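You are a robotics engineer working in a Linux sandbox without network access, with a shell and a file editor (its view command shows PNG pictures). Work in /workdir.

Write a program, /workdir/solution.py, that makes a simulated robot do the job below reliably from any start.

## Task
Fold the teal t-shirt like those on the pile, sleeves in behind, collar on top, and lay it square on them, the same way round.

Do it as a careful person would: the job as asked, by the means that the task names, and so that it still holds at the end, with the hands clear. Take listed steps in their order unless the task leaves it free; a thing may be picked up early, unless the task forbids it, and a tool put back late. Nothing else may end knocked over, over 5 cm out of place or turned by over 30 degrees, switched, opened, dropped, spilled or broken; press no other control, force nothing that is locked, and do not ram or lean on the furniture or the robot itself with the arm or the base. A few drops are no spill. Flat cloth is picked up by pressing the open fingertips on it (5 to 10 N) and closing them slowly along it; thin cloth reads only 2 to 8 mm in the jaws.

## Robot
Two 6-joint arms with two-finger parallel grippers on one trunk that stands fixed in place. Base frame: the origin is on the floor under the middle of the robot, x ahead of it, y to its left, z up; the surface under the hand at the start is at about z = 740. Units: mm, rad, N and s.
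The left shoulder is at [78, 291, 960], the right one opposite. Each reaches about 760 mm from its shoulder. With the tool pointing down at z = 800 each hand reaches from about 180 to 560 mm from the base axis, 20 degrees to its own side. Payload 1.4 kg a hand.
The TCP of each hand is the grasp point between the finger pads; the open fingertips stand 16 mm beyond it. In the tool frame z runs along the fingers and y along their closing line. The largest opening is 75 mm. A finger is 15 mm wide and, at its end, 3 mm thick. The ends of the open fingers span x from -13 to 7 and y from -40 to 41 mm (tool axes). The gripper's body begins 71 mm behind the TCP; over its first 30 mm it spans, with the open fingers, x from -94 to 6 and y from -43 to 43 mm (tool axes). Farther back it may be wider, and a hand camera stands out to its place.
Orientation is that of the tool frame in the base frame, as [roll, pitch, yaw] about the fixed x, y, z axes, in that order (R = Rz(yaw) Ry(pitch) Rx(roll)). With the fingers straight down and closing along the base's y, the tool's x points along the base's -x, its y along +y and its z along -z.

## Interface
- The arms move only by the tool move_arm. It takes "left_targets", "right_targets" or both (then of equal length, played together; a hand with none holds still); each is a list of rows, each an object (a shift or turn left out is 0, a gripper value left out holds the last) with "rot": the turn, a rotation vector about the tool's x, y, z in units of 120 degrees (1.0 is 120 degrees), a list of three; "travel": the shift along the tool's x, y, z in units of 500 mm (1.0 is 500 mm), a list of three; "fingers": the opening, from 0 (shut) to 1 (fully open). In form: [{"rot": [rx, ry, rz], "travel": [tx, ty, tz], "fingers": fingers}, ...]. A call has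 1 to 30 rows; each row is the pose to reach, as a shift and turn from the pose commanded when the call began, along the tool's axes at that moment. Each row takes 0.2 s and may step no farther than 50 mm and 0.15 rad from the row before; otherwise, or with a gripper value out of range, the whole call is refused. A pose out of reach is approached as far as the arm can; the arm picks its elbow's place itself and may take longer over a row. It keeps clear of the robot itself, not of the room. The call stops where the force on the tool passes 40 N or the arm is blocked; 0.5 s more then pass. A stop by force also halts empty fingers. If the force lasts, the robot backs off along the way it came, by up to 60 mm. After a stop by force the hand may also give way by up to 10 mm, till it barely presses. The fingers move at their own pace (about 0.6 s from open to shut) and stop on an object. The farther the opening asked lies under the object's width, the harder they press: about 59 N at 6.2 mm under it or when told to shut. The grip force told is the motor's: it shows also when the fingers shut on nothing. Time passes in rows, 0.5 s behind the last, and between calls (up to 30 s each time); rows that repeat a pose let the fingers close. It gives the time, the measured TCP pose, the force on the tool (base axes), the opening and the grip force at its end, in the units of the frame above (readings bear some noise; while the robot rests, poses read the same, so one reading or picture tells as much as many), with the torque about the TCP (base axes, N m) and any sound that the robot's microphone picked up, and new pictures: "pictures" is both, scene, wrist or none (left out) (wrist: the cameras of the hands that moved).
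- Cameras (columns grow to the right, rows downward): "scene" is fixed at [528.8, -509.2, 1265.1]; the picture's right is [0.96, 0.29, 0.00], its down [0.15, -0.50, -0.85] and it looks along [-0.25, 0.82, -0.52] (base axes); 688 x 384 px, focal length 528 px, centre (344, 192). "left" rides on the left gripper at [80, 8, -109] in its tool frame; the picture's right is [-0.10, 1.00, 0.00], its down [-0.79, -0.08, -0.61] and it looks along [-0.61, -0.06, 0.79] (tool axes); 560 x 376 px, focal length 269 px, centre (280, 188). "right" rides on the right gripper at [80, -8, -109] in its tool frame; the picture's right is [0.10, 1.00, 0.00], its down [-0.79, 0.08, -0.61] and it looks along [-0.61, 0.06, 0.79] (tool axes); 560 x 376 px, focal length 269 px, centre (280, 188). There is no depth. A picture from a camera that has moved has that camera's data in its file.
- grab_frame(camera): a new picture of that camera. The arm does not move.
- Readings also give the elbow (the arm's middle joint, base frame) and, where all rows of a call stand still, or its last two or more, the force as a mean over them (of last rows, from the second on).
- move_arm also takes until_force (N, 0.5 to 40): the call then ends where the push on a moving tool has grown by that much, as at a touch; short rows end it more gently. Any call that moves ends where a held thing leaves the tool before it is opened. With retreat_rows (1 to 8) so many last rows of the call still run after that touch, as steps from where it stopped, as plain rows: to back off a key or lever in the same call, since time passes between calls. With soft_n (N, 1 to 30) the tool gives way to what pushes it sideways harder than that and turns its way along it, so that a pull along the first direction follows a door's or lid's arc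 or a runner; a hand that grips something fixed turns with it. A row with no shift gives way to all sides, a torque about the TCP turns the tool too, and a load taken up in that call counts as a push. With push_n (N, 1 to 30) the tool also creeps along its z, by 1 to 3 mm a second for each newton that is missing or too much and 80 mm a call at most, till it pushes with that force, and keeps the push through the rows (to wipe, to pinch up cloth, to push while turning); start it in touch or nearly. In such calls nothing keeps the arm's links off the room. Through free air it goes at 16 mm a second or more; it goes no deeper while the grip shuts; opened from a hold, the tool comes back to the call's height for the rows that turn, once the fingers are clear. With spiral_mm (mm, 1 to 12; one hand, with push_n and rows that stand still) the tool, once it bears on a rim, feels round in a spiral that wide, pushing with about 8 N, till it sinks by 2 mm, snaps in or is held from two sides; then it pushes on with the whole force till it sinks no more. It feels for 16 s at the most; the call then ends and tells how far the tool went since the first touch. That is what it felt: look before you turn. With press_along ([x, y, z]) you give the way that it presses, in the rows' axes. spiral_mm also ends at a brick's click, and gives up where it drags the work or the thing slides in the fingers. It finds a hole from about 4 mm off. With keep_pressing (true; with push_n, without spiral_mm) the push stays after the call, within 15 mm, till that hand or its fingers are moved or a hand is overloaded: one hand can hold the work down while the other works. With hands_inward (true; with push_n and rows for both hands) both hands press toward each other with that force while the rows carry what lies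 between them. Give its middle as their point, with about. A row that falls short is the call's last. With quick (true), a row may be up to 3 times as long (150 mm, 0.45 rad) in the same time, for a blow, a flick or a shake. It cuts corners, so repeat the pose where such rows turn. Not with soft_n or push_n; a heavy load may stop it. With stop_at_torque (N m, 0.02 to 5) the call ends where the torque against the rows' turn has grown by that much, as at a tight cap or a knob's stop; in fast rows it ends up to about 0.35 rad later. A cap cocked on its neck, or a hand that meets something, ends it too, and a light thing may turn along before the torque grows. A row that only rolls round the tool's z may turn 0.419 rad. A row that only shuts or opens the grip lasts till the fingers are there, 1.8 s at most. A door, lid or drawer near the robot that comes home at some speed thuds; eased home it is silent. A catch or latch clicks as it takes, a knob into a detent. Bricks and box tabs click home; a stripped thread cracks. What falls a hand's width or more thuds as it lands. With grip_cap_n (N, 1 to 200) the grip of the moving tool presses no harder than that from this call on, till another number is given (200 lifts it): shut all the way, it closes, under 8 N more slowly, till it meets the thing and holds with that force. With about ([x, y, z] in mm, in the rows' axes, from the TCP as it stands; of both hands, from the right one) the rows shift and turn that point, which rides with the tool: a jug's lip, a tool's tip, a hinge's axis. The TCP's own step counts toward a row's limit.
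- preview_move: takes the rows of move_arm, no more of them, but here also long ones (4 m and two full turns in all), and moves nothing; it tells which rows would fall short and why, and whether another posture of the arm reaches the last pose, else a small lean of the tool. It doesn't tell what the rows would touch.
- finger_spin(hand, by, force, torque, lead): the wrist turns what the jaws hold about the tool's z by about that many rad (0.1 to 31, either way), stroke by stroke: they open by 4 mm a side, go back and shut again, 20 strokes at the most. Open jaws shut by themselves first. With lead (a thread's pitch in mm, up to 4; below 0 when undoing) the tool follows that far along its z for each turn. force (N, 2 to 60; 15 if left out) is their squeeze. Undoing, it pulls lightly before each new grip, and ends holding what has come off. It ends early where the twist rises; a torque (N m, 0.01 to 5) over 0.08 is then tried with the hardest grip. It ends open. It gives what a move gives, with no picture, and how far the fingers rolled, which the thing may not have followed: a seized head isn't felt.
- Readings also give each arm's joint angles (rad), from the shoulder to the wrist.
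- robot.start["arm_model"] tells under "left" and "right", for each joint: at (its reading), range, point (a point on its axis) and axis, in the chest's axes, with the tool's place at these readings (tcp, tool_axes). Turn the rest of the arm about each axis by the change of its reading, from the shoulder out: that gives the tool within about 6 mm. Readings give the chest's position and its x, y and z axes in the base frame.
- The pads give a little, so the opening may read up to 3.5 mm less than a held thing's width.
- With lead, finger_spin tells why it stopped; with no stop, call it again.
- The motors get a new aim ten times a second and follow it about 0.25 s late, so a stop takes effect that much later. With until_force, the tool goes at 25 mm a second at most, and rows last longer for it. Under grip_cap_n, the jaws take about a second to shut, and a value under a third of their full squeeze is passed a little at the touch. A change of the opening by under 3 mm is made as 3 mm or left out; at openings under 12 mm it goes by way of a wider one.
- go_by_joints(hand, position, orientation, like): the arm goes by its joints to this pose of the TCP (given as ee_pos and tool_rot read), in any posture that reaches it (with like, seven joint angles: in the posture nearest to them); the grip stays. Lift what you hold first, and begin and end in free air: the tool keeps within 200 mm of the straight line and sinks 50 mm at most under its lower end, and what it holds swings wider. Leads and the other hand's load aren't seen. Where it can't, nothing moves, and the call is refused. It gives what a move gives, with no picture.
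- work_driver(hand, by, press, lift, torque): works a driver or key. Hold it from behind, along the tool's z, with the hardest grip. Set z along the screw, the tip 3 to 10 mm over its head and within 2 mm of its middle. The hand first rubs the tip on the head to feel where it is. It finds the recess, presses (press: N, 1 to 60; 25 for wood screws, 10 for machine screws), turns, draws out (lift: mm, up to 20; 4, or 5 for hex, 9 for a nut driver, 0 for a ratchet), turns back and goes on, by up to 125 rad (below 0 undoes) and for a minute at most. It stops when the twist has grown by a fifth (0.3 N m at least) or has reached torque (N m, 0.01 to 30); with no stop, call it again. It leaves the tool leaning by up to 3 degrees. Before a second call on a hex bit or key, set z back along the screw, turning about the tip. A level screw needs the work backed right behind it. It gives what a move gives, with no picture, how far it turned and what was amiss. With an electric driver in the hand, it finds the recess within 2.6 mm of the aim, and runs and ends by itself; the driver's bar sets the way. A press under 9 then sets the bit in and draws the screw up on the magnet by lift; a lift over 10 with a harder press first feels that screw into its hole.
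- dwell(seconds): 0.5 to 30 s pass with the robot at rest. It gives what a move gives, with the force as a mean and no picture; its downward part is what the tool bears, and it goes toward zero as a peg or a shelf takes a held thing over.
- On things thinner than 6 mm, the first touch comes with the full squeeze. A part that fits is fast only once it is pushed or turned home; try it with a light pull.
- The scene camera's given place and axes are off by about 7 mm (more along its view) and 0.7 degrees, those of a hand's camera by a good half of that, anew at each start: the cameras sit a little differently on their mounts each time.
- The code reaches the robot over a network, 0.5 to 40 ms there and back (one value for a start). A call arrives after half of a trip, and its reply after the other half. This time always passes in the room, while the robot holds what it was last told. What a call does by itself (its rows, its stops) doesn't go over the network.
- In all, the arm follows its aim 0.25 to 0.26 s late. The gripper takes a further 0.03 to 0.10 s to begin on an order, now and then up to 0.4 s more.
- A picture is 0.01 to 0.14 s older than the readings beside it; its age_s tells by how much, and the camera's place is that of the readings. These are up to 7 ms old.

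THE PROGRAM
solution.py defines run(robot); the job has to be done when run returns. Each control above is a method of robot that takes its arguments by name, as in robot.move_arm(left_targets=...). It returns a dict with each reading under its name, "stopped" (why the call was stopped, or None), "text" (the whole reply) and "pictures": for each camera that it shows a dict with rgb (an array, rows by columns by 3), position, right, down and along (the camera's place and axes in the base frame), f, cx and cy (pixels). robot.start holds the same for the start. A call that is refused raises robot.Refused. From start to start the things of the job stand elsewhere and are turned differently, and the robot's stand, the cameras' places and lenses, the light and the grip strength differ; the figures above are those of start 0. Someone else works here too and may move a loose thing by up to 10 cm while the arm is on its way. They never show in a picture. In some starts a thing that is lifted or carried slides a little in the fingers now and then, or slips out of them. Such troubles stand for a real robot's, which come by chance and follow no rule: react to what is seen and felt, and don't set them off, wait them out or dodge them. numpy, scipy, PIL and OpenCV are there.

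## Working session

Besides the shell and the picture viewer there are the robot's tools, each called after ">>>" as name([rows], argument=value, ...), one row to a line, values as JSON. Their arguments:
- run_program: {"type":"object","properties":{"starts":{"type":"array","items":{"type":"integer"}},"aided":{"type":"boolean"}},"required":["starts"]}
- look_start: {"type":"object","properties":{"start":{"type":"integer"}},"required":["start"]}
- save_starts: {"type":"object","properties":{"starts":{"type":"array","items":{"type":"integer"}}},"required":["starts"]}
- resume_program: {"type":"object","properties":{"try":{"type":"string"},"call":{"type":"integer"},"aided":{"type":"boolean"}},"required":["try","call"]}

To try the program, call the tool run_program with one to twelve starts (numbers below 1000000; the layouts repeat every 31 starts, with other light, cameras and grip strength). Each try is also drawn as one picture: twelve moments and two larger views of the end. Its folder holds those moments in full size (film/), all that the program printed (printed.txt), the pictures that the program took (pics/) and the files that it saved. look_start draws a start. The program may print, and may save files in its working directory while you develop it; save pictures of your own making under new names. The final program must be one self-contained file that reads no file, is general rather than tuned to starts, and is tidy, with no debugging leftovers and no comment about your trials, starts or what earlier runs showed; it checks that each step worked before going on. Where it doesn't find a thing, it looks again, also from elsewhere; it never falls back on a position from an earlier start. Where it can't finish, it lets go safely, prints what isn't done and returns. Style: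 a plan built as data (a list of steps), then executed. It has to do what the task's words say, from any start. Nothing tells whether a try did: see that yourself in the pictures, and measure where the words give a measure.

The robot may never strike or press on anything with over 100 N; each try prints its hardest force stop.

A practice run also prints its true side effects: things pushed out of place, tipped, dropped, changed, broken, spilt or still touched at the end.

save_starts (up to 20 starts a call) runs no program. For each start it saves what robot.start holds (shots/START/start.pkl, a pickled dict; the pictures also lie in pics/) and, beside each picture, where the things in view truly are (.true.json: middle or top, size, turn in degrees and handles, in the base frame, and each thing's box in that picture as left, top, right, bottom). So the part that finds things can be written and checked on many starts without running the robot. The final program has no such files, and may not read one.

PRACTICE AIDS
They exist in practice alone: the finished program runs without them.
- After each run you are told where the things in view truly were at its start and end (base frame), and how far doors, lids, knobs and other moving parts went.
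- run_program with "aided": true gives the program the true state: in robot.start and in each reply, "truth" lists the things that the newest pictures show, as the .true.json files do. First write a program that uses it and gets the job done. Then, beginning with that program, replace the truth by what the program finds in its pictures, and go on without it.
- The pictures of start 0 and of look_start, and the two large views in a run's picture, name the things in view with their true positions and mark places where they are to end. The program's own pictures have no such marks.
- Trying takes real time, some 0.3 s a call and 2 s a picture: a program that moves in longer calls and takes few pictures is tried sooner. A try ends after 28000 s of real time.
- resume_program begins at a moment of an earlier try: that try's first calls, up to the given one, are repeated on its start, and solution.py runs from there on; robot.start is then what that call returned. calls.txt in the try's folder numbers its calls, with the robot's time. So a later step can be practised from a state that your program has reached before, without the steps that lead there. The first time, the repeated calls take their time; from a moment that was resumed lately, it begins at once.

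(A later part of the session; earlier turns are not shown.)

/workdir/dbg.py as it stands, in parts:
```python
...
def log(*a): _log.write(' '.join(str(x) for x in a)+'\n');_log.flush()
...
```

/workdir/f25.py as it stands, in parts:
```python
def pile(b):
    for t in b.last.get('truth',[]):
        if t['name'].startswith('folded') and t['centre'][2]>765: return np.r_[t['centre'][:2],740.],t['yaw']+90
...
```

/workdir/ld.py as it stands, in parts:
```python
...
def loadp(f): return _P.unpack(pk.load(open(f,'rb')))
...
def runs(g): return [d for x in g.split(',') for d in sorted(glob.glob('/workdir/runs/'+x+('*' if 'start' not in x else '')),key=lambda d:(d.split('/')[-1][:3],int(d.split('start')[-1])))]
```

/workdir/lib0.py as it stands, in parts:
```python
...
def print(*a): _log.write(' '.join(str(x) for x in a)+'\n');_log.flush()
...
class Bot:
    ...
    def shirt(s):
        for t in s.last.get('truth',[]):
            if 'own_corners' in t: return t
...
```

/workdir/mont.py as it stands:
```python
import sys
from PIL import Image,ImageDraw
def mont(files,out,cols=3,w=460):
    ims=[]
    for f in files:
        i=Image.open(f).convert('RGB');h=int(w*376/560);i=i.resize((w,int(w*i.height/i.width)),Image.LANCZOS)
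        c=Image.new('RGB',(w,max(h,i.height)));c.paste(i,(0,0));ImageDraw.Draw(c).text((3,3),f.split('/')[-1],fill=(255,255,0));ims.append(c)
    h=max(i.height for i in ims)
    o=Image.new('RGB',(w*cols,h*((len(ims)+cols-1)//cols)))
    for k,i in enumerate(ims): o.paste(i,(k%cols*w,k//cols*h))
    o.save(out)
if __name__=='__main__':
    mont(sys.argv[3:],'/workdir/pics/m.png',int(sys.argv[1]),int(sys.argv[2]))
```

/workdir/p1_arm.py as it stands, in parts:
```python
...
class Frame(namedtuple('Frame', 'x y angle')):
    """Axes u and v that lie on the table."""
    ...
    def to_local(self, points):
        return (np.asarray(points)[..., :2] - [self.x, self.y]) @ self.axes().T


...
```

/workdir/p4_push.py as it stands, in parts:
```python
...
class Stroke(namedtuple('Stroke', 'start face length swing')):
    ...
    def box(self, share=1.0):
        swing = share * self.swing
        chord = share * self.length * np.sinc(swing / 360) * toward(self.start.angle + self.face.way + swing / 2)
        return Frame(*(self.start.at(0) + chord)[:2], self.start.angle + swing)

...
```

```bash
cd /workdir && for n in 50 38 53 47; do echo "=== $n"; sed -n '/STEP G/,/END G/p;/STEP J/,/END J/p' runs/060_start$n/log.txt | cut -c1-230; done
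```

```text
=== 50
STEP G slide the folded shirt ahead
   c48 t110   | l 379,377,979,-20,15,-0 lag -1,-3,-1,-0,0,-0 F-4,-1,-3 g74.9
   c49 t112   | r 360,0,847,25,15,0 lag 1,4,7,0,1,1 F1,0,2 g74.9
   c50 t113 [G0]  | r 360,-1,789,25,15,0 lag 1,3,5,0,1,1 F-0,-0,1 g74.9
  undisturbed True
   c51 t114   | r 359,-4,761,25,15,-0 lag 1,3,5,0,1,0 F1,0,2 g74.9
   c52 t115   | r 360,-3,751,25,15,-0 lag 2,3,21,-0,1,0 F-3,-3,11 g74.9
   c53 t121   | r 646,-46,755,30,38,2 lag 5,10,22,1,3,0 F-3,2,4 g74.9
   c54 t122   | r 646,-46,755,30,38,2 lag 5,10,22,1,2,0 F-3,0,4 g74.9
   c55 t123   | r 617,-69,766,29,36,1 lag 1,3,-6,0,0,0 F6,2,-2 g74.9
   c56 t124   | r 613,-71,831,29,35,2 lag -4,0,-11,0,-1,1 F-1,-0,-3 g74.9
   c57 t126 [G1]  | l 550,119,1009,-59,31,5 lag 2,3,4,1,0,1 F-10,3,-5 g74.9 | r 542,-206,997,59,28,-4 lag -0,0,-8,-0,-1,1 F2,1,-0 g74.9
  locate 3 [340.1 -85.9   6.5 215.7  93.6  92.9 197.4  91.7  96.4] m0.81 box [664.3 -49.1   5.9 239.5 187.2]
  truth own [[710, -6, 741], [733, -101, 744], [694, 9, 766], [708, -84, 748]] ext [[543, 26], [552, -134], [774, -131], [750, 56]] neck 770,-42,742 top 777.0 | piles 480,-586,-12 490,-588,-14
  END G call 57 real 694
STEP J lay the shirt on the pile
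   c88 t214   | l 545,14,844,-84,33,0 lag -0,-2,4,-0,0,0 F-11,4,-1 g47.2 | r 551,-138,842,96,33,-2 lag -1,0,5,0,-0,-1 F-12,-1,-1 g47.2
   c89 t215 [J0]  | l 547,15,792,-84,34,1 lag 1,-1,9,-0,1,1 F-1,0,1 g47.2 | r 562,-136,790,94,33,-1 lag 1,1,7,0,-0,-1 F0,1,2 g47.2
  undisturbed True
   c90 t216   | l 547,15,762,-84,33,0 lag 3,-2,10,-0,1,1 F-0,1,1 g47.2 | r 562,-136,763,94,33,0 lag 2,2,8,-0,0,-1 F-3,0,1 g47.2
   c91 t218   | l 554,10,746,-84,34,1 lag 11,-8,32,-0,2,2 F-6,3,8 g46.8 | r 561,-137,745,95,33,0 lag 2,3,29,-1,1,-1 F-1,-0,8 g46.8
   c92 t219 [J1]  | l 563,8,747,-84,35,3 lag 20,-10,33,0,3,4 F-4,2,7 g3.9 | r 565,-135,745,95,34,-0 lag 7,4,29,-1,1,-1 F-2,-1,8 g2.0
   c93 t220   | r 580,-134,746,95,34,-4 lag 21,5,30,-0,1,-5 F2,1,6 g46.8
   c94 t221   | r 560,-132,746,95,33,0 lag 2,-1,-7,0,1,-0 F0,0,-2 g47.2
   c95 t222   | r 560,-132,745,95,33,0 lag 2,-3,16,-1,0,-0 F-3,-2,5 g46.8
   c96 t224 [J2]  | r 563,-130,745,95,33,-0 lag 5,-2,16,-1,0,-1 F-4,-2,4 g2.0
   c97 t225   | r 574,-129,746,95,33,-3 lag 16,-1,17,-1,0,-4 F-5,-0,3 g46.0
   c98 t226   | r 555,-124,756,94,32,2 lag -2,-3,-12,0,-0,1 F1,-0,-2 g46.0
   c99 t227   | r 567,-119,746,95,33,-2 lag 6,-1,14,-1,-0,-1 F-6,-1,3 g46.0
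   c100 t229 [J3]  | r 574,-116,747,96,34,-3 lag 13,1,14,-0,0,-3 F2,-0,2 g4.3
   c101 t231 [J4]  | l 533,13,862,-84,33,14 lag -2,-7,-3,-0,1,-1 F5,-3,-1 g3.9 | r 552,-132,877,96,34,-14 lag -4,5,-9,0,1,2 F9,1,-1 g4.3
   c102 t234 [J5]  | l 360,-13,883,-81,34,21 lag 0,-9,3,-0,2,-1 F3,-4,0 g3.9 | r 385,-155,897,99,34,-21 lag -4,4,-4,-0,1,1 F6,0,0 g4.3
   c103 t237 [J6]  | l 276,-27,807,-84,39,20 lag 2,-16,15,1,4,1 F0,-1,2 g3.9 | r 300,-173,802,99,34,-28 lag -2,8,3,-0,2,-0 F0,2,-1 g4.3
   c104 t242   | l 273,-16,800,-85,36,19 lag 0,-6,7,1,2,0 F-0,1,2 g23.0 | r 302,-179,801,99,32,-28 lag 0,3,1,-0,0,-0 F0,1,1 g22.2
   c105 t243   | l 261,9,812,-87,33,11 lag -2,1,-4,0,-0,-0 F-0,0,-2 g23.0 | r 292,-201,817,100,31,-27 lag -2,-1,-4,-0,-0,1 F-1,2,-3 g22.2
   c106 t245   | l 265,8,900,-85,34,19 lag 1,0,-5,-0,-1,-0 F2,-2,-1 g23.0 | r 292,-201,906,100,31,-28 lag -1,-1,-4,0,-0,0 F-0,0,-2 g22.2
   c107 t247   | l 378,379,980,-20,15,1 lag -2,-1,1,-0,0,1 F-7,-2,-3 g74.9
   c108 t251 [J7]  | r 263,-78,1034,0,13,2 lag 0,0,-0,0,0,-0 F-4,-4,-5 g74.5
   c109 t254 [J8]  | r 375,-194,1022,89,11,-6 lag -1,1,-1,-0,-0,-1 F-2,0,-2 g74.5
   c110 t256 [J9]  | r 302,-158,1038,45,12,-1 lag 4,3,-2,0,0,-0 F-0,-0,-0 g74.5
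  locate 6 [  48.5 -103.6    2.4  216.3   84.9  103.6  217.1   83.3   99.6] m0.85 box [379.5 -88.5   2.7 229.3 185.7]
  truth own [[461, -35, 787], [456, -139, 791], [414, -42, 795], [433, -121, 787]] ext [[262, -11], [272, -183], [473, -191], [458, 17]] neck 480,-101,783 top 818.0 | piles 387,-80,11 400,-77,7
  END J call 110 real 1054
=== 38
STEP G slide the folded shirt ahead
   c41 t106   | l 377,379,981,-20,15,0 lag -3,-1,2,-0,-0,-0 F-5,-1,-3 g74.8
   c42 t108   | r 358,7,845,26,16,1 lag 2,1,7,0,1,1 F1,1,2 g75.0
   c43 t109 [G0]  | r 358,8,789,26,16,1 lag 2,1,7,0,1,1 F1,0,1 g75.0
  undisturbed True
   c44 t111   | r 356,6,761,26,15,-0 lag 2,1,7,0,1,0 F0,-0,2 g75.0
   c45 t112   | r 357,7,748,25,15,-0 lag 3,2,21,0,1,0 F-2,-3,11 g75.0
   c46 t118   | r 652,-38,750,30,34,0 lag 8,15,30,1,3,0 F-12,-3,5 g75.0
   c47 t119   | r 652,-38,751,30,34,0 lag 8,14,30,1,3,0 F-12,-4,5 g75.0
   c48 t120   | r 622,-62,758,29,31,1 lag 1,4,-5,0,-0,1 F9,4,-1 g75.0
   c49 t121   | r 617,-65,822,29,30,1 lag -4,1,-12,0,-1,1 F-1,-0,-2 g75.0
   c50 t123 [G1]  | l 542,116,1011,-58,33,5 lag -1,-0,4,0,0,0 F-10,2,-4 g74.8 | r 553,-207,1002,59,27,-4 lag 0,-1,-6,-0,-0,0 F-7,-1,-5 g75.0
  locate 3 [342.7 -35.3  -0.8 204.6  83.2 107.3 214.   99.8  82.5] m0.82 box [670.4 -37.8   4.2 237.6 186.4]
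  truth own [[736, -8, 744], [720, -97, 741], [706, 23, 758], [720, -69, 744]] ext [[553, 42], [556, -122], [775, -122], [756, 74]] neck 776,-32,742 top 773.0 | piles 388,-578,27 394,-573,24
  END G call 50 real 697
STEP J lay the shirt on the pile
   c90 t239   | l 555,34,843,-86,34,1 lag 3,2,4,-0,0,0 F4,-2,1 g46.8 | r 567,-125,847,94,33,-1 lag 1,-3,8,-0,0,-1 F-2,0,0 g47.0
   c91 t240 [J0]  | l 559,31,789,-86,34,1 lag 5,0,6,0,1,1 F-9,4,2 g46.8 | r 569,-122,791,94,33,-1 lag 4,-0,9,-0,0,-1 F1,1,0 g47.0
  undisturbed True
   c92 t242   | l 557,30,763,-86,33,0 lag 8,1,8,0,1,1 F6,-1,0 g46.8 | r 565,-123,761,94,33,0 lag 4,-1,9,-0,0,-1 F-0,1,0 g47.0
   c93 t243   | l 564,26,745,-86,34,2 lag 17,-4,28,-0,2,3 F0,1,5 g46.5 | r 566,-122,741,94,33,0 lag 5,-1,27,-1,0,-1 F-6,-2,7 g47.0
   c94 t244 [J1]  | l 562,24,744,-86,35,1 lag 16,-6,27,0,3,2 F1,2,7 g5.0 | r 567,-122,741,93,33,0 lag 5,-1,26,-1,1,-1 F-6,-3,7 g2.0
   c95 t245   | r 582,-120,742,94,34,-3 lag 20,0,29,-1,1,-4 F-2,-1,7 g46.8
   c96 t246   | r 563,-114,746,94,33,1 lag 2,-1,-6,-0,0,-1 F5,1,-2 g47.0
   c97 t248   | r 570,-112,743,94,34,-1 lag 7,1,16,-0,1,-1 F1,-1,4 g46.8
   c98 t253 [J2]  | r 577,-110,743,94,34,-2 lag 14,3,17,-0,1,-3 F2,0,3 g5.2
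   c99 t255 [J3]  | l 540,29,861,-86,33,13 lag 1,-3,-6,-0,1,-1 F9,-3,-0 g4.8 | r 553,-124,874,94,34,-13 lag -3,1,-7,0,1,1 F7,1,-0 g5.0
   c100 t258 [J4]  | l 360,14,879,-85,33,20 lag 2,-3,-3,-0,0,-1 F4,-3,-0 g4.8 | r 377,-138,892,95,33,-20 lag -1,0,-2,0,1,1 F3,1,-1 g4.8
   c101 t261 [J5]  | l 279,7,802,-84,34,25 lag 6,-6,4,0,1,0 F1,-0,2 g4.8 | r 295,-147,801,95,33,-27 lag 3,2,4,-0,1,-1 F-1,1,-1 g4.8
   c102 t267   | l 279,10,800,-84,33,25 lag 5,-3,2,0,1,0 F0,-1,2 g22.8 | r 294,-147,800,95,33,-27 lag 2,2,3,-0,0,-1 F0,-1,1 g22.8
   c103 t268   | l 265,30,813,-86,28,15 lag 2,2,-6,0,-0,-0 F-2,1,-3 g22.8 | r 284,-167,819,95,32,-26 lag 0,-0,0,-0,-0,0 F1,3,-2 g22.8
   c104 t269   | l 267,30,906,-84,32,25 lag 4,2,-5,-0,-0,-0 F2,-3,0 g22.8 | r 284,-167,904,95,32,-26 lag 0,-1,-4,-0,-0,0 F-0,-0,-1 g22.8
   c105 t272   | l 379,379,979,-20,15,0 lag -1,-1,-1,0,0,0 F-4,-1,-3 g75.0
   c106 t275 [J6]  | r 261,-68,1040,2,11,1 lag -0,-1,-1,0,0,0 F-0,-0,-1 g74.8
   c107 t279 [J7]  | r 380,-183,1032,91,10,-3 lag -0,-2,-0,-0,-0,-0 F-3,0,-2 g74.8
   c108 t281 [J8]  | r 300,-150,1046,47,9,0 lag 2,-0,-1,0,0,0 F2,1,1 g74.8
  locate 6 [ 47.4 -74.    0.1 218.1  92.6 109.  214.5  71.1  97.7] m0.85 box [378.6 -65.3  -1.2 229.7 185.2]
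  truth own [[452, -35, 790], [444, -150, 783], [418, -16, 798], [438, -95, 788]] ext [[261, 13], [260, -142], [471, -164], [468, 38]] neck 481,-73,783 top 815.0 | piles 384,-60,6 396,-55,4
  END J call 108 real 1070
=== 53
STEP G slide the folded shirt ahead
   c48 t106   | l 377,378,981,-20,15,-0 lag -3,-2,1,-0,-0,-0 F0,-0,0 g74.9
   c49 t107   | r 354,-8,845,25,16,0 lag 1,1,6,0,1,0 F2,0,2 g74.9
   c50 t109 [G0]  | r 355,-8,788,25,16,0 lag 1,2,5,0,1,0 F0,-1,2 g74.9
  undisturbed True
   c51 t110   | r 353,-10,761,25,15,-0 lag 0,1,5,0,0,0 F-3,-2,2 g74.9
   c52 t111   | r 354,-8,750,25,15,-0 lag 1,2,20,0,0,1 F-0,-1,11 g74.9
   c53 t117   | r 649,-45,756,29,39,0 lag 7,9,20,0,2,0 F0,2,3 g74.9
   c54 t117   | r 649,-45,756,29,39,0 lag 7,9,20,0,2,0 F2,1,2 g74.9
   c55 t118   | r 614,-67,762,29,37,0 lag -2,2,-12,-0,-0,0 F1,1,-2 g74.9
   c56 t119   | r 613,-67,836,29,37,0 lag -4,2,-8,-0,-1,0 F-1,-1,-2 g74.9
   c57 t122 [G1]  | l 542,121,1015,-59,33,5 lag 1,1,7,0,0,0 F-3,2,-0 g74.9 | r 541,-206,997,59,29,-5 lag -0,-2,-9,-0,-1,1 F1,0,-1 g74.9
  locate 3 [ 339.3 -118.    14.1  214.6   93.5   82.6  197.7   83.9  112.7] m0.82 box [656.9 -43.8   9.3 240.7 186.4]
  truth own [[692, 5, 742], [719, -73, 746], [684, 11, 760], [701, -84, 755]] ext [[524, 24], [557, -140], [769, -114], [734, 70]] neck 759,-13,742 top 777.0 | piles 498,-373,-26 507,-368,-28
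  END G call 57 real 698
STEP J lay the shirt on the pile
   c88 t207   | l 533,12,844,-81,33,-0 lag -1,-1,5,-1,0,-0 F-11,4,-0 g46.7 | r 559,-131,830,98,32,-5 lag -1,-2,2,0,-0,0 F2,0,0 g46.7
   c89 t208 [J0]  | l 535,10,792,-81,34,0 lag 1,-3,9,-1,1,0 F-1,1,1 g46.7 | r 561,-139,788,94,37,-1 lag 3,-1,5,0,-0,-1 F0,0,0 g46.7
  undisturbed True
   c90 t210   | l 535,14,760,-80,33,0 lag 2,-2,7,-0,1,1 F-5,2,1 g46.7 | r 557,-137,764,94,36,0 lag 2,-1,8,-0,-0,-1 F-2,-0,2 g46.7
   c91 t211   | l 545,7,749,-80,34,2 lag 14,-8,32,0,2,3 F-6,3,8 g46.7 | r 560,-137,744,94,36,-0 lag 4,-0,28,-1,1,-1 F-8,-2,7 g46.4
   c92 t212 [J1]  | l 555,5,751,-80,36,4 lag 23,-10,33,-0,3,4 F-0,1,7 g5.7 | r 562,-136,744,94,36,-0 lag 6,0,28,-1,1,-1 F-6,-2,7 g2.7
   c93 t215 [J2]  | l 521,15,862,-81,33,13 lag -2,-2,-6,-0,0,-1 F6,-3,-1 g5.7 | r 547,-139,859,100,34,-13 lag -3,2,-6,-0,1,1 F3,1,-1 g2.7
   c94 t217 [J3]  | l 351,-16,880,-79,32,20 lag -2,-4,-3,-1,0,-1 F4,-5,0 g5.7 | r 384,-168,879,101,34,-20 lag 0,1,-2,-1,0,1 F4,1,-1 g2.7
   c95 t220 [J4]  | l 268,-33,803,-77,32,24 lag 0,-5,5,0,1,-0 F-0,2,1 g5.7 | r 297,-186,800,102,33,-28 lag 0,2,3,-0,1,-0 F1,0,2 g2.7
   c96 t226   | l 267,-31,801,-77,31,24 lag -1,-3,3,-0,1,-0 F-0,1,1 g22.8 | r 297,-186,799,102,33,-28 lag -0,2,2,-0,0,0 F0,0,2 g22.4
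   c97 t226   | l 253,-13,816,-79,24,13 lag -3,3,-5,-1,-1,0 F-1,-1,-2 g22.8 | r 288,-206,816,102,32,-27 lag -2,-0,-3,-0,-1,1 F1,2,-3 g22.4
   c98 t228   | l 254,-13,906,-77,30,24 lag -1,3,-5,-0,-1,-1 F1,0,-4 g22.8 | r 289,-207,903,102,32,-27 lag -1,-1,-5,-0,-1,0 F-0,2,-2 g22.4
   c99 t230   | l 379,381,979,-20,15,0 lag -1,1,-1,0,-0,0 F-6,-3,-3 g74.9
   c100 t234 [J5]  | r 259,-92,1030,-1,14,2 lag -0,-1,-0,1,0,-0 F-2,-1,-2 g74.9
   c101 t237 [J6]  | r 367,-209,1020,88,12,-6 lag -1,-0,0,-0,-0,-0 F-4,0,-2 g74.9
   c102 t239 [J7]  | r 294,-172,1037,43,13,-1 lag 3,2,0,0,0,-0 F2,1,1 g74.9
  locate 6 [  59.7 -160.    14.9  223.7   90.7   95.4  218.1   88.8  112.4] m0.89 box [382.8 -77.8  12.5 225.3 193.6]
  truth own [[445, -14, 788], [455, -103, 788], [414, -24, 791], [430, -117, 796]] ext [[246, -19], [285, -187], [498, -147], [448, 43]] neck 481,-40,783 top 813.0 | piles 383,-91,12 399,-83,11
  END J call 102 real 987
=== 47
STEP G slide the folded shirt ahead
   c48 t115   | l 379,377,980,-21,15,-0 lag -1,-3,-0,-1,-0,-0 F-2,-1,0 g74.6
   c49 t117   | r 364,7,846,25,16,1 lag 2,1,7,0,1,1 F1,1,2 g74.9
   c50 t118 [G0]  | r 363,6,790,25,15,0 lag 1,1,6,0,0,1 F2,1,1 g74.9
  undisturbed True
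   c51 t120   | r 363,8,762,24,15,0 lag 3,2,6,0,1,1 F1,0,1 g74.9
   c52 t121   | r 364,8,750,25,16,0 lag 5,5,21,0,1,1 F-2,-1,9 g74.9
   c53 t126   | r 647,-40,752,30,35,-1 lag 6,14,25,1,3,1 F-8,-2,4 g74.9
   c54 t127   | r 647,-40,752,30,35,-1 lag 6,14,25,1,3,1 F-7,-2,5 g74.9
   c55 t128   | r 617,-63,762,29,32,-1 lag -0,5,-7,0,-0,0 F10,5,-2 g74.9
   c56 t129   | r 612,-66,827,29,31,-1 lag -5,1,-12,0,-1,0 F-3,-1,-2 g74.9
   c57 t132 [G1]  | l 545,118,1009,-59,32,5 lag 0,2,3,1,0,1 F-11,3,-5 g74.6 | r 549,-206,1005,59,28,-4 lag -1,1,-4,-0,-0,0 F-5,0,-4 g74.9
  locate 3 [329.4 -83.1   6.9 214.9  81.6  85.2 207.5  92.8 104.1] m0.73 box [656.5 -51.1   6.  234.8 181.9]
  truth own [[696, -22, 741], [709, -111, 744], [695, 5, 765], [700, -106, 749]] ext [[540, 24], [546, -136], [763, -138], [736, 50]] neck 758,-40,742 top 781.0 | piles 392,-545,-6 402,-548,-8
  END G call 57 real 717
STEP J lay the shirt on the pile
   c71 t176   | l 539,13,844,-84,33,0 lag -1,2,4,-0,0,0 F-10,5,-1 g46.5 | r 554,-135,842,96,33,-0 lag -2,1,2,-0,-0,-0 F-4,-2,-2 g46.9
   c72 t177 [J0]  | l 542,12,792,-84,33,1 lag 2,0,8,-0,0,1 F-0,-0,1 g46.5 | r 558,-134,791,96,33,-1 lag 2,2,7,-0,-0,-1 F-2,0,1 g46.9
  undisturbed True
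   c73 t178   | l 540,11,761,-84,33,0 lag 3,0,7,-0,1,1 F-2,1,2 g46.5 | r 555,-138,760,96,33,0 lag 2,-0,5,0,-0,-1 F-0,-0,0 g46.9
   c74 t180   | l 550,5,746,-84,35,2 lag 13,-6,29,-0,2,3 F-1,0,6 g46.5 | r 558,-136,743,95,34,-0 lag 4,0,23,-1,1,-1 F8,-1,7 g46.9
   c75 t181 [J1]  | l 557,4,747,-84,35,3 lag 20,-8,30,-0,3,4 F-4,2,6 g5.0 | r 556,-136,743,95,34,0 lag 2,-0,23,-1,1,-0 F-5,-1,6 g1.3
   c76 t183   | r 556,-136,746,95,34,0 lag 2,-0,26,-1,1,-0 F3,-0,0 g46.9
   c77 t184   | r 549,-129,749,96,34,1 lag -4,-1,-8,-0,0,1 F4,1,-1 g46.9
   c78 t185   | r 561,-127,745,96,33,-2 lag 3,-0,14,-0,1,-0 F5,-1,4 g46.9
   c79 t186 [J2]  | r 555,-128,744,95,33,0 lag -4,-1,13,-1,1,1 F2,-1,4 g2.3
   c80 t188   | r 556,-128,745,95,33,-0 lag -3,-2,15,-1,1,1 F-2,0,0 g46.9
   c81 t189   | r 553,-121,757,96,33,1 lag -5,-2,-13,0,0,2 F-1,-1,-1 g46.9
   c82 t190   | r 564,-117,745,96,33,-2 lag 6,1,12,0,0,-1 F-2,-1,4 g46.9
   c83 t192 [J3]  | r 558,-118,744,95,33,-1 lag -0,-0,10,-1,0,0 F-7,-1,3 g3.3
   c84 t194 [J4]  | l 529,6,866,-84,34,13 lag -0,-8,-2,-0,1,-1 F0,0,-1 g5.0 | r 547,-135,877,96,34,-14 lag -6,3,-10,0,1,2 F2,1,0 g3.3
   c85 t197 [J5]  | l 358,-14,885,-80,34,21 lag 1,-9,3,-0,1,-0 F3,-3,0 g5.0 | r 388,-153,899,100,34,-22 lag -3,2,-3,0,1,2 F6,1,1 g3.3
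   c86 t200 [J6]  | l 273,-25,804,-83,37,19 lag 3,-13,11,1,3,1 F-1,-1,0 g5.0 | r 300,-170,800,100,34,-28 lag -2,6,1,-0,2,1 F-0,-1,2 g3.3
   c87 t206   | l 270,-19,799,-83,36,19 lag 0,-7,6,0,2,0 F-1,-0,1 g22.8 | r 300,-173,798,100,33,-29 lag -1,2,-1,-0,0,0 F0,-0,1 g22.4
   c88 t206   | l 259,6,811,-85,31,11 lag -2,2,-5,0,-0,-0 F-0,-0,-3 g22.8 | r 291,-193,817,100,32,-28 lag -2,0,-4,-0,-0,1 F0,2,-3 g22.4
   c89 t208   | l 261,5,901,-84,34,18 lag 1,1,-5,-0,-0,-1 F1,0,-1 g22.8 | r 292,-194,906,100,32,-28 lag -0,-0,-5,-0,-0,1 F1,2,-2 g22.4
   c90 t210   | l 378,379,981,-20,15,0 lag -2,-1,1,0,-0,0 F-6,-1,-3 g74.9
   c91 t214 [J7]  | r 260,-83,1038,-1,12,1 lag 0,-1,-0,0,0,-0 F-2,-2,-2 g74.9
   c92 t217 [J8]  | r 374,-201,1031,89,11,-4 lag 0,-0,1,-0,-0,-0 F-3,-0,-2 g74.9
   c93 t219 [J9]  | r 297,-164,1043,44,11,-0 lag 3,2,-1,0,0,0 F2,1,2 g74.9
  locate 6 [  42.5 -115.6    3.   214.4   87.4  122.6  220.8   78.    68.7] m0.87 box [373.1 -82.5   8.6 229.5 178.4]
  truth own [[454, -25, 787], [454, -116, 792], [411, -30, 795], [441, -118, 792]] ext [[258, -15], [269, -182], [475, -176], [451, 23]] neck 476,-85,783 top 816.0 | piles 384,-84,10 396,-76,9
  END J call 93 real 1055
```

```bash
cd /workdir && cat ld.py && cat > z1.py <<'EOF'
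from ld import *
R=[]
for d in runs(sys.argv[1]):
    lg=open(d+'/log.txt').read()
    if 'END J' not in lg: continue
    job=loadp(d+'/stateI.pkl')[-1];b,L,W=job.shirt.box();pile=job.pile.box()[0]
    ls=lg.split('STEP J')[1].split('END J')[0].split('\n')
    P={};G={};first=None
    for l in ls:
        m=re.findall(r'\| ([lr]) (\S+) lag (\S+) F\S+ g([\d.]+)',l)
        if m and all(float(x[3])<8 for x in m) and float(m[0][1].split(',')[2])>800: break
        for h,p,lag,g in m: P[h]=np.array(p.split(','),float);G[h]=float(g)
    else: continue
    t=re.findall(r'truth own (.*) ext (.*) neck (\S+) top (\S+) \| piles (\S+) ?(\S*)',lg.split('END J')[0])
    def sh(t,fr):
        ext=fr.to_local(np.array(eval(t[1])));return ext[np.argsort(np.arctan2(ext[:,1],ext[:,0]))],fr.to_local(np.array(eval(t[2])))
    e0,n0=sh(t[-2],b);e1,n1=sh(t[-1],pile);top=Frame(*map(float,t[-1][4].split(',')))
    gl,gr=b.to_local(P['l'])+[L/2,0],b.to_local(P['r'])+[L/2,0]
    ang=lambda e:np.degrees(np.arctan2(e[0,0]-e[3,0],e[3,1]-e[0,1]))
    cen=lambda e,i,j:(e[i]+e[j])/2
    lat=pile.to_local([b.x,b.y])
    print(d[-11:],'W%3.0f L%3.0f'%(W,L),'grip l %3.0f,%3.0f r %3.0f,%3.0f'%(gl[0],W/2-gl[1],gr[0],W/2+gr[1]),'gap',G['l'],G['r'],'| du %3.0f dv %3.0f'%(gl[0]-gr[0],(gl[1]+gr[1])/2),
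     '| edge ang %4.1f -> %4.1f'%(ang(e0),ang(e1)),'edge mid %4.0f,%3.0f -> %4.0f,%3.0f'%(*cen(e0,0,3),*cen(e1,0,3)),'neck %3.0f,%3.0f -> %3.0f,%3.0f'%(*n0,*n1),'| line %3.0f,%3.0f a%4.1f'%(*lat,b.angle-pile.angle),'top %3.0f,%3.0f,%4.1f'%(*pile.to_local([top.x,top.y]),top.angle-pile.angle))
EOF
python3 z1.py '058,060'
```

```text
import glob,os,sys,pickle as pk,re
exec(''.join(open(f).read() for f in sorted(glob.glob('/workdir/p[0-9]_*.py'))))
_s=open('/workdir/dbg.py').read();exec(_s[_s.index('class _P:'):_s.index('class pickle:')])
np.set_printoptions(linewidth=200,suppress=True,precision=1)
def loadp(f): return _P.unpack(pk.load(open(f,'rb')))
def num(f): return int(re.search(r'[A-Z](\d+)[_.]',f.split('/')[-1])[1])
def runs(g): return [d for x in g.split(',') for d in sorted(glob.glob('/workdir/runs/'+x+('*' if 'start' not in x else '')),key=lambda d:(d.split('/')[-1][:3],int(d.split('start')[-1])))]
058_start11 W180 L239 grip l  23, 22 r  27, 23 gap 4.4 5.8 | du  -4 dv   0 | edge ang -4.2 ->  0.2 edge mid -116,  2 -> -110, -4 neck 106, -4 -> 106,  3 | line 265, -4 a-0.7 top  -1, -3,-0.5
058_start13 W178 L240 grip l  22, 24 r  22, 22 gap 5.1 3.8 | du  -1 dv  -1 | edge ang  0.2 ->  2.6 edge mid -117, -1 -> -113, -4 neck 105,  2 -> 111, 20 | line 269,  2 a 1.7 top   2, -3,-1.2
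058_start17 W192 L234 grip l  21, 24 r  25, 23 gap 4.3 3.1 | du  -3 dv  -0 | edge ang  1.5 ->  2.4 edge mid -115, -2 -> -110, -3 neck 104, -0 -> 105,  3 | line 268, -5 a-1.5 top  -2, -2,-0.2
058_start18 W182 L237 grip l  18, 21 r  26, 21 gap 3.9 5.6 | du  -8 dv   0 | edge ang -1.5 ->  1.9 edge mid -119, -4 -> -110, -9 neck 101,-10 -> 108,  4 | line 264, -8 a-1.3 top  -2, -5,-0.0
058_start19 W183 L243 grip l   6, 39 r   1, 18 gap 4.3 3.4 | du   5 dv -10 | edge ang -4.6 -> -1.8 edge mid -111,  2 -> -117,  2 neck 105,  7 ->  92, 30 | line 254, -2 a-2.1 top -17, -3, 0.3
058_start22 W184 L236 grip l  31, 25 r  23, 30 gap 5.5 4.5 | du   8 dv   3 | edge ang  0.1 -> -1.4 edge mid -116,  1 -> -111, -0 neck 107,  6 -> 107,  3 | line 264, -2 a-1.5 top  -5, -4,-0.4
058_start26 W194 L242 grip l  10, 24 r  19, 21 gap 3.1 3.7 | du  -9 dv  -2 | edge ang -1.5 ->  2.5 edge mid -117, -2 -> -116, -0 neck 104,-26 -> 106,-10 | line 262, -6 a-1.9 top  -5, -1,-0.2
058_start28 W180 L231 grip l  19, 22 r  24, 22 gap 4.2 5.0 | du  -6 dv   0 | edge ang  3.4 ->  3.4 edge mid -108, -7 -> -106, -5 neck 107, -2 -> 111,  7 | line 269, -6 a-0.7 top  -1, -1,-1.4
058_start29 W180 L241 grip l  25, 25 r  25, 22 gap 4.0 3.6 | du  -0 dv  -2 | edge ang  0.1 -> -0.5 edge mid -119, -1 -> -120,  1 neck 103,  6 ->  99,  9 | line 260,-13 a-3.5 top  -6, -0,-0.2
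058_start30 W184 L236 grip l  22, 27 r  22, 24 gap 3.8 4.9 | du  -0 dv  -2 | edge ang -1.2 ->  1.0 edge mid -113,  0 -> -113,  0 neck 103, -3 -> 104,  8 | line 268,  2 a-1.0 top  -1,  1, 0.0
060_start34 W193 L236 grip l  24, 26 r  24, 21 gap 4.2 3.6 | du   0 dv  -3 | edge ang  0.3 ->  0.8 edge mid -114,  0 -> -116,  2 neck 108, -2 -> 102,  3 | line 265, -7 a-2.2 top  -1, -0,-0.4
060_start38 W186 L238 grip l  15, 24 r  20, 28 gap 5.0 5.2 | du  -5 dv   2 | edge ang -3.1 -> -5.6 edge mid -116,  6 -> -127,  7 neck 106, -2 ->  92,-22 | line 284, -4 a-1.0 top  -3, -0, 0.8
060_start40 W181 L239 grip l  22, 24 r  26, 21 gap 3.5 3.7 | du  -4 dv  -1 | edge ang  1.6 ->  3.6 edge mid -120, -6 -> -122, -6 neck  98,-10 ->  99, -5 | line 273,-19 a-3.1 top  -7, -4, 1.2
060_start44 W189 L239 grip l  27, 25 r  22, 22 gap 4.4 4.0 | du   5 dv  -1 | edge ang  1.3 ->  5.3 edge mid -110, -3 -> -111, -2 neck 109, -2 -> 109, 14 | line 276, 15 a 2.5 top  -2, -3,-1.2
060_start45 W187 L236 grip l  24, 25 r  24, 21 gap 4.4 4.4 | du   0 dv  -2 | edge ang  1.3 ->  1.7 edge mid -116, -4 -> -122, -2 neck 101, -5 ->  98,  3 | line 277, -2 a-0.7 top  -1, -5,-0.2
060_start47 W182 L235 grip l  24, 26 r  12, 35 gap 5.0 3.3 | du  12 dv   4 | edge ang -3.8 -> -6.2 edge mid -113,  7 -> -124,  2 neck 102,  0 ->  88,-21 | line 271,-19 a-4.0 top  -3, -4, 0.0
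060_start48 W184 L236 grip l  22, 26 r  23, 20 gap 4.6 3.2 | du  -1 dv  -3 | edge ang -0.7 -> -0.0 edge mid -117,  3 -> -116,  3 neck 103,  1 -> 100, 16 | line 268,-11 a-2.5 top  -5, -4, 0.1
060_start50 W187 L240 grip l  25, 26 r  23, 36 gap 3.9 4.3 | du   2 dv   5 | edge ang -2.7 -> -5.5 edge mid -117,  7 -> -124,  4 neck 106, -4 ->  86,-33 | line 276,-10 a-2.9 top  -3,  2, 2.2
060_start53 W186 L241 grip l  28, 29 r  12, 18 gap 5.7 2.7 | du  16 dv  -6 | edge ang  2.0 ->  1.7 edge mid -117,  5 -> -121,  9 neck 106, 14 -> 103, 29 | line 275,-10 a-2.0 top  -3, -2, 0.7
060_start55 W180 L240 grip l  25, 26 r  23, 19 gap 4.8 3.6 | du   2 dv  -3 | edge ang -2.9 -> -2.0 edge mid -121,  6 -> -119,  7 neck  96, -1 ->  97,  8 | line 268, -5 a-1.4 top  -7, -3, 0.5
060_start57 W188 L239 grip l  23, 25 r  23, 28 gap 5.8 3.2 | du   1 dv   1 | edge ang  3.3 ->  0.1 edge mid -118,  1 -> -118,  6 neck  96, 10 ->  95,  6 | line 273, -7 a-2.0 top  -7,  1,-0.7
060_start59 W180 L233 grip l  12, 23 r  11, 17 gap 3.3 2.8 | du   2 dv  -3 | edge ang  3.7 ->  5.4 edge mid -117, -6 -> -114, -4 neck  97, -4 -> 100, 17 | line 272,  7 a 1.2 top  -1,  0,-1.6
```

```bash
cd /workdir && d=runs/060_start50; python3 mont.py 3 560 $d/J3_left.jpg $d/J3_right.jpg $d/J3_scene.jpg $d/J4_left.jpg $d/J4_right.jpg $d/J4_scene.jpg $d/J5_left.jpg $d/J5_right.jpg $d/J5_scene.jpg $d/J6_left.jpg $d/J6_right.jpg $d/J6_scene.jpg
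```

```text
Traceback (most recent call last):
  File "/workdir/mont.py", line 13, in <module>
    mont(sys.argv[3:],'/workdir/pics/m.png',int(sys.argv[1]),int(sys.argv[2]))
    ~~~~^^^^^^^^^^^^^^^^^^^^^^^^^^^^^^^^^^^^^^^^^^^^^^^^^^^^^^^^^^^^^^^^^^^^^^
  File "/workdir/mont.py", line 6, in mont
    i=Image.open(f).convert('RGB');h=int(w*376/560);i=i.resize((w,int(w*i.height/i.width)),Image.LANCZOS)
      ~~~~~~~~~~^^^
FileNotFoundError: [Errno 2] No such file or directory: 'runs/060_start50/J3_left.jpg'
```

View /workdir/pics/m.png

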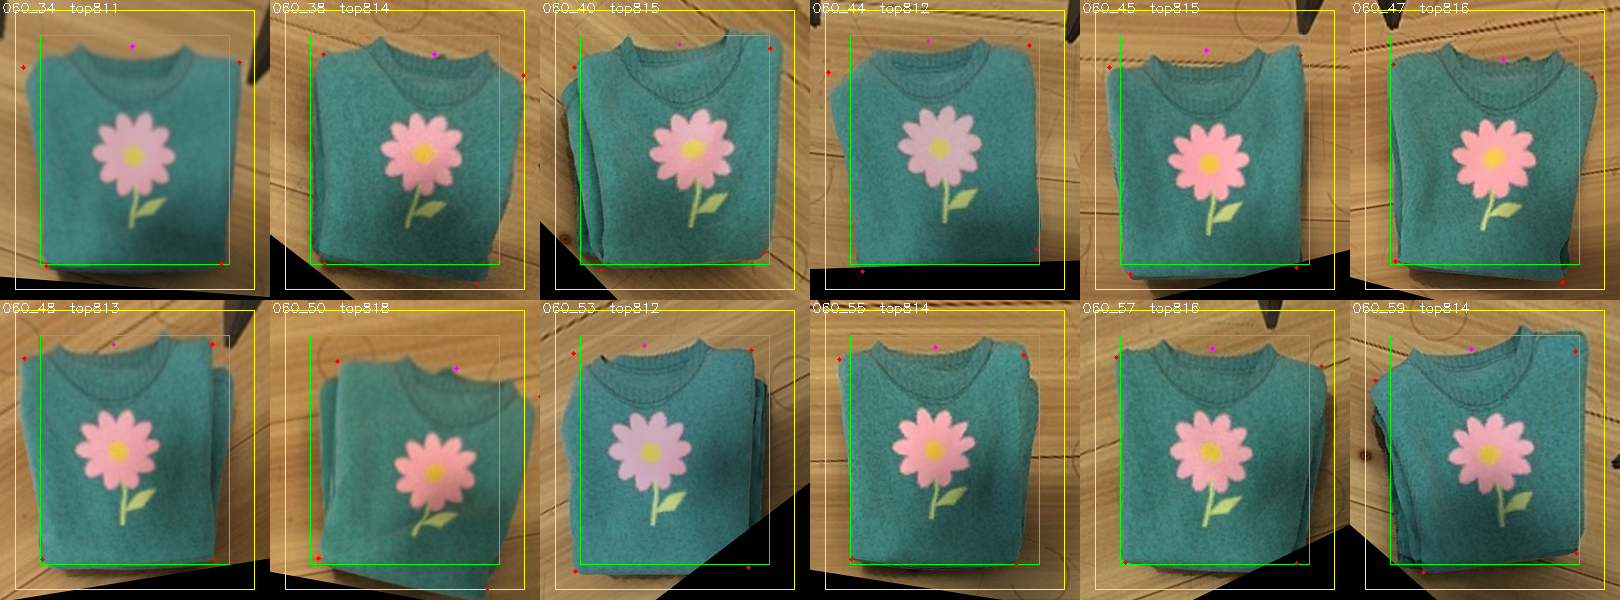

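```bash
cd /workdir && d=runs/060_start50; python3 mont.py 3 560 $d/J1_left.jpg $d/J1_right.jpg $d/J1_scene.jpg $d/J4_left.jpg $d/J4_right.jpg $d/J4_scene.jpg $d/J5_left.jpg $d/J5_right.jpg $d/J5_scene.jpg $d/J6_left.jpg $d/J6_right.jpg $d/J6_scene.jpg && cp pics/m.png pics/m1.png; d=runs/060_start44; python3 mont.py 3 560 $d/J1_left.jpg $d/J1_right.jpg $d/J1_scene.jpg $d/J2_left.jpg $d/J2_right.jpg $d/J2_scene.jpg $d/J3_left.jpg $d/J3_right.jpg $d/J3_scene.jpg $d/J4_left.jpg $d/J4_right.jpg $d/J4_scene.jpg
```

```text
(no output)
```

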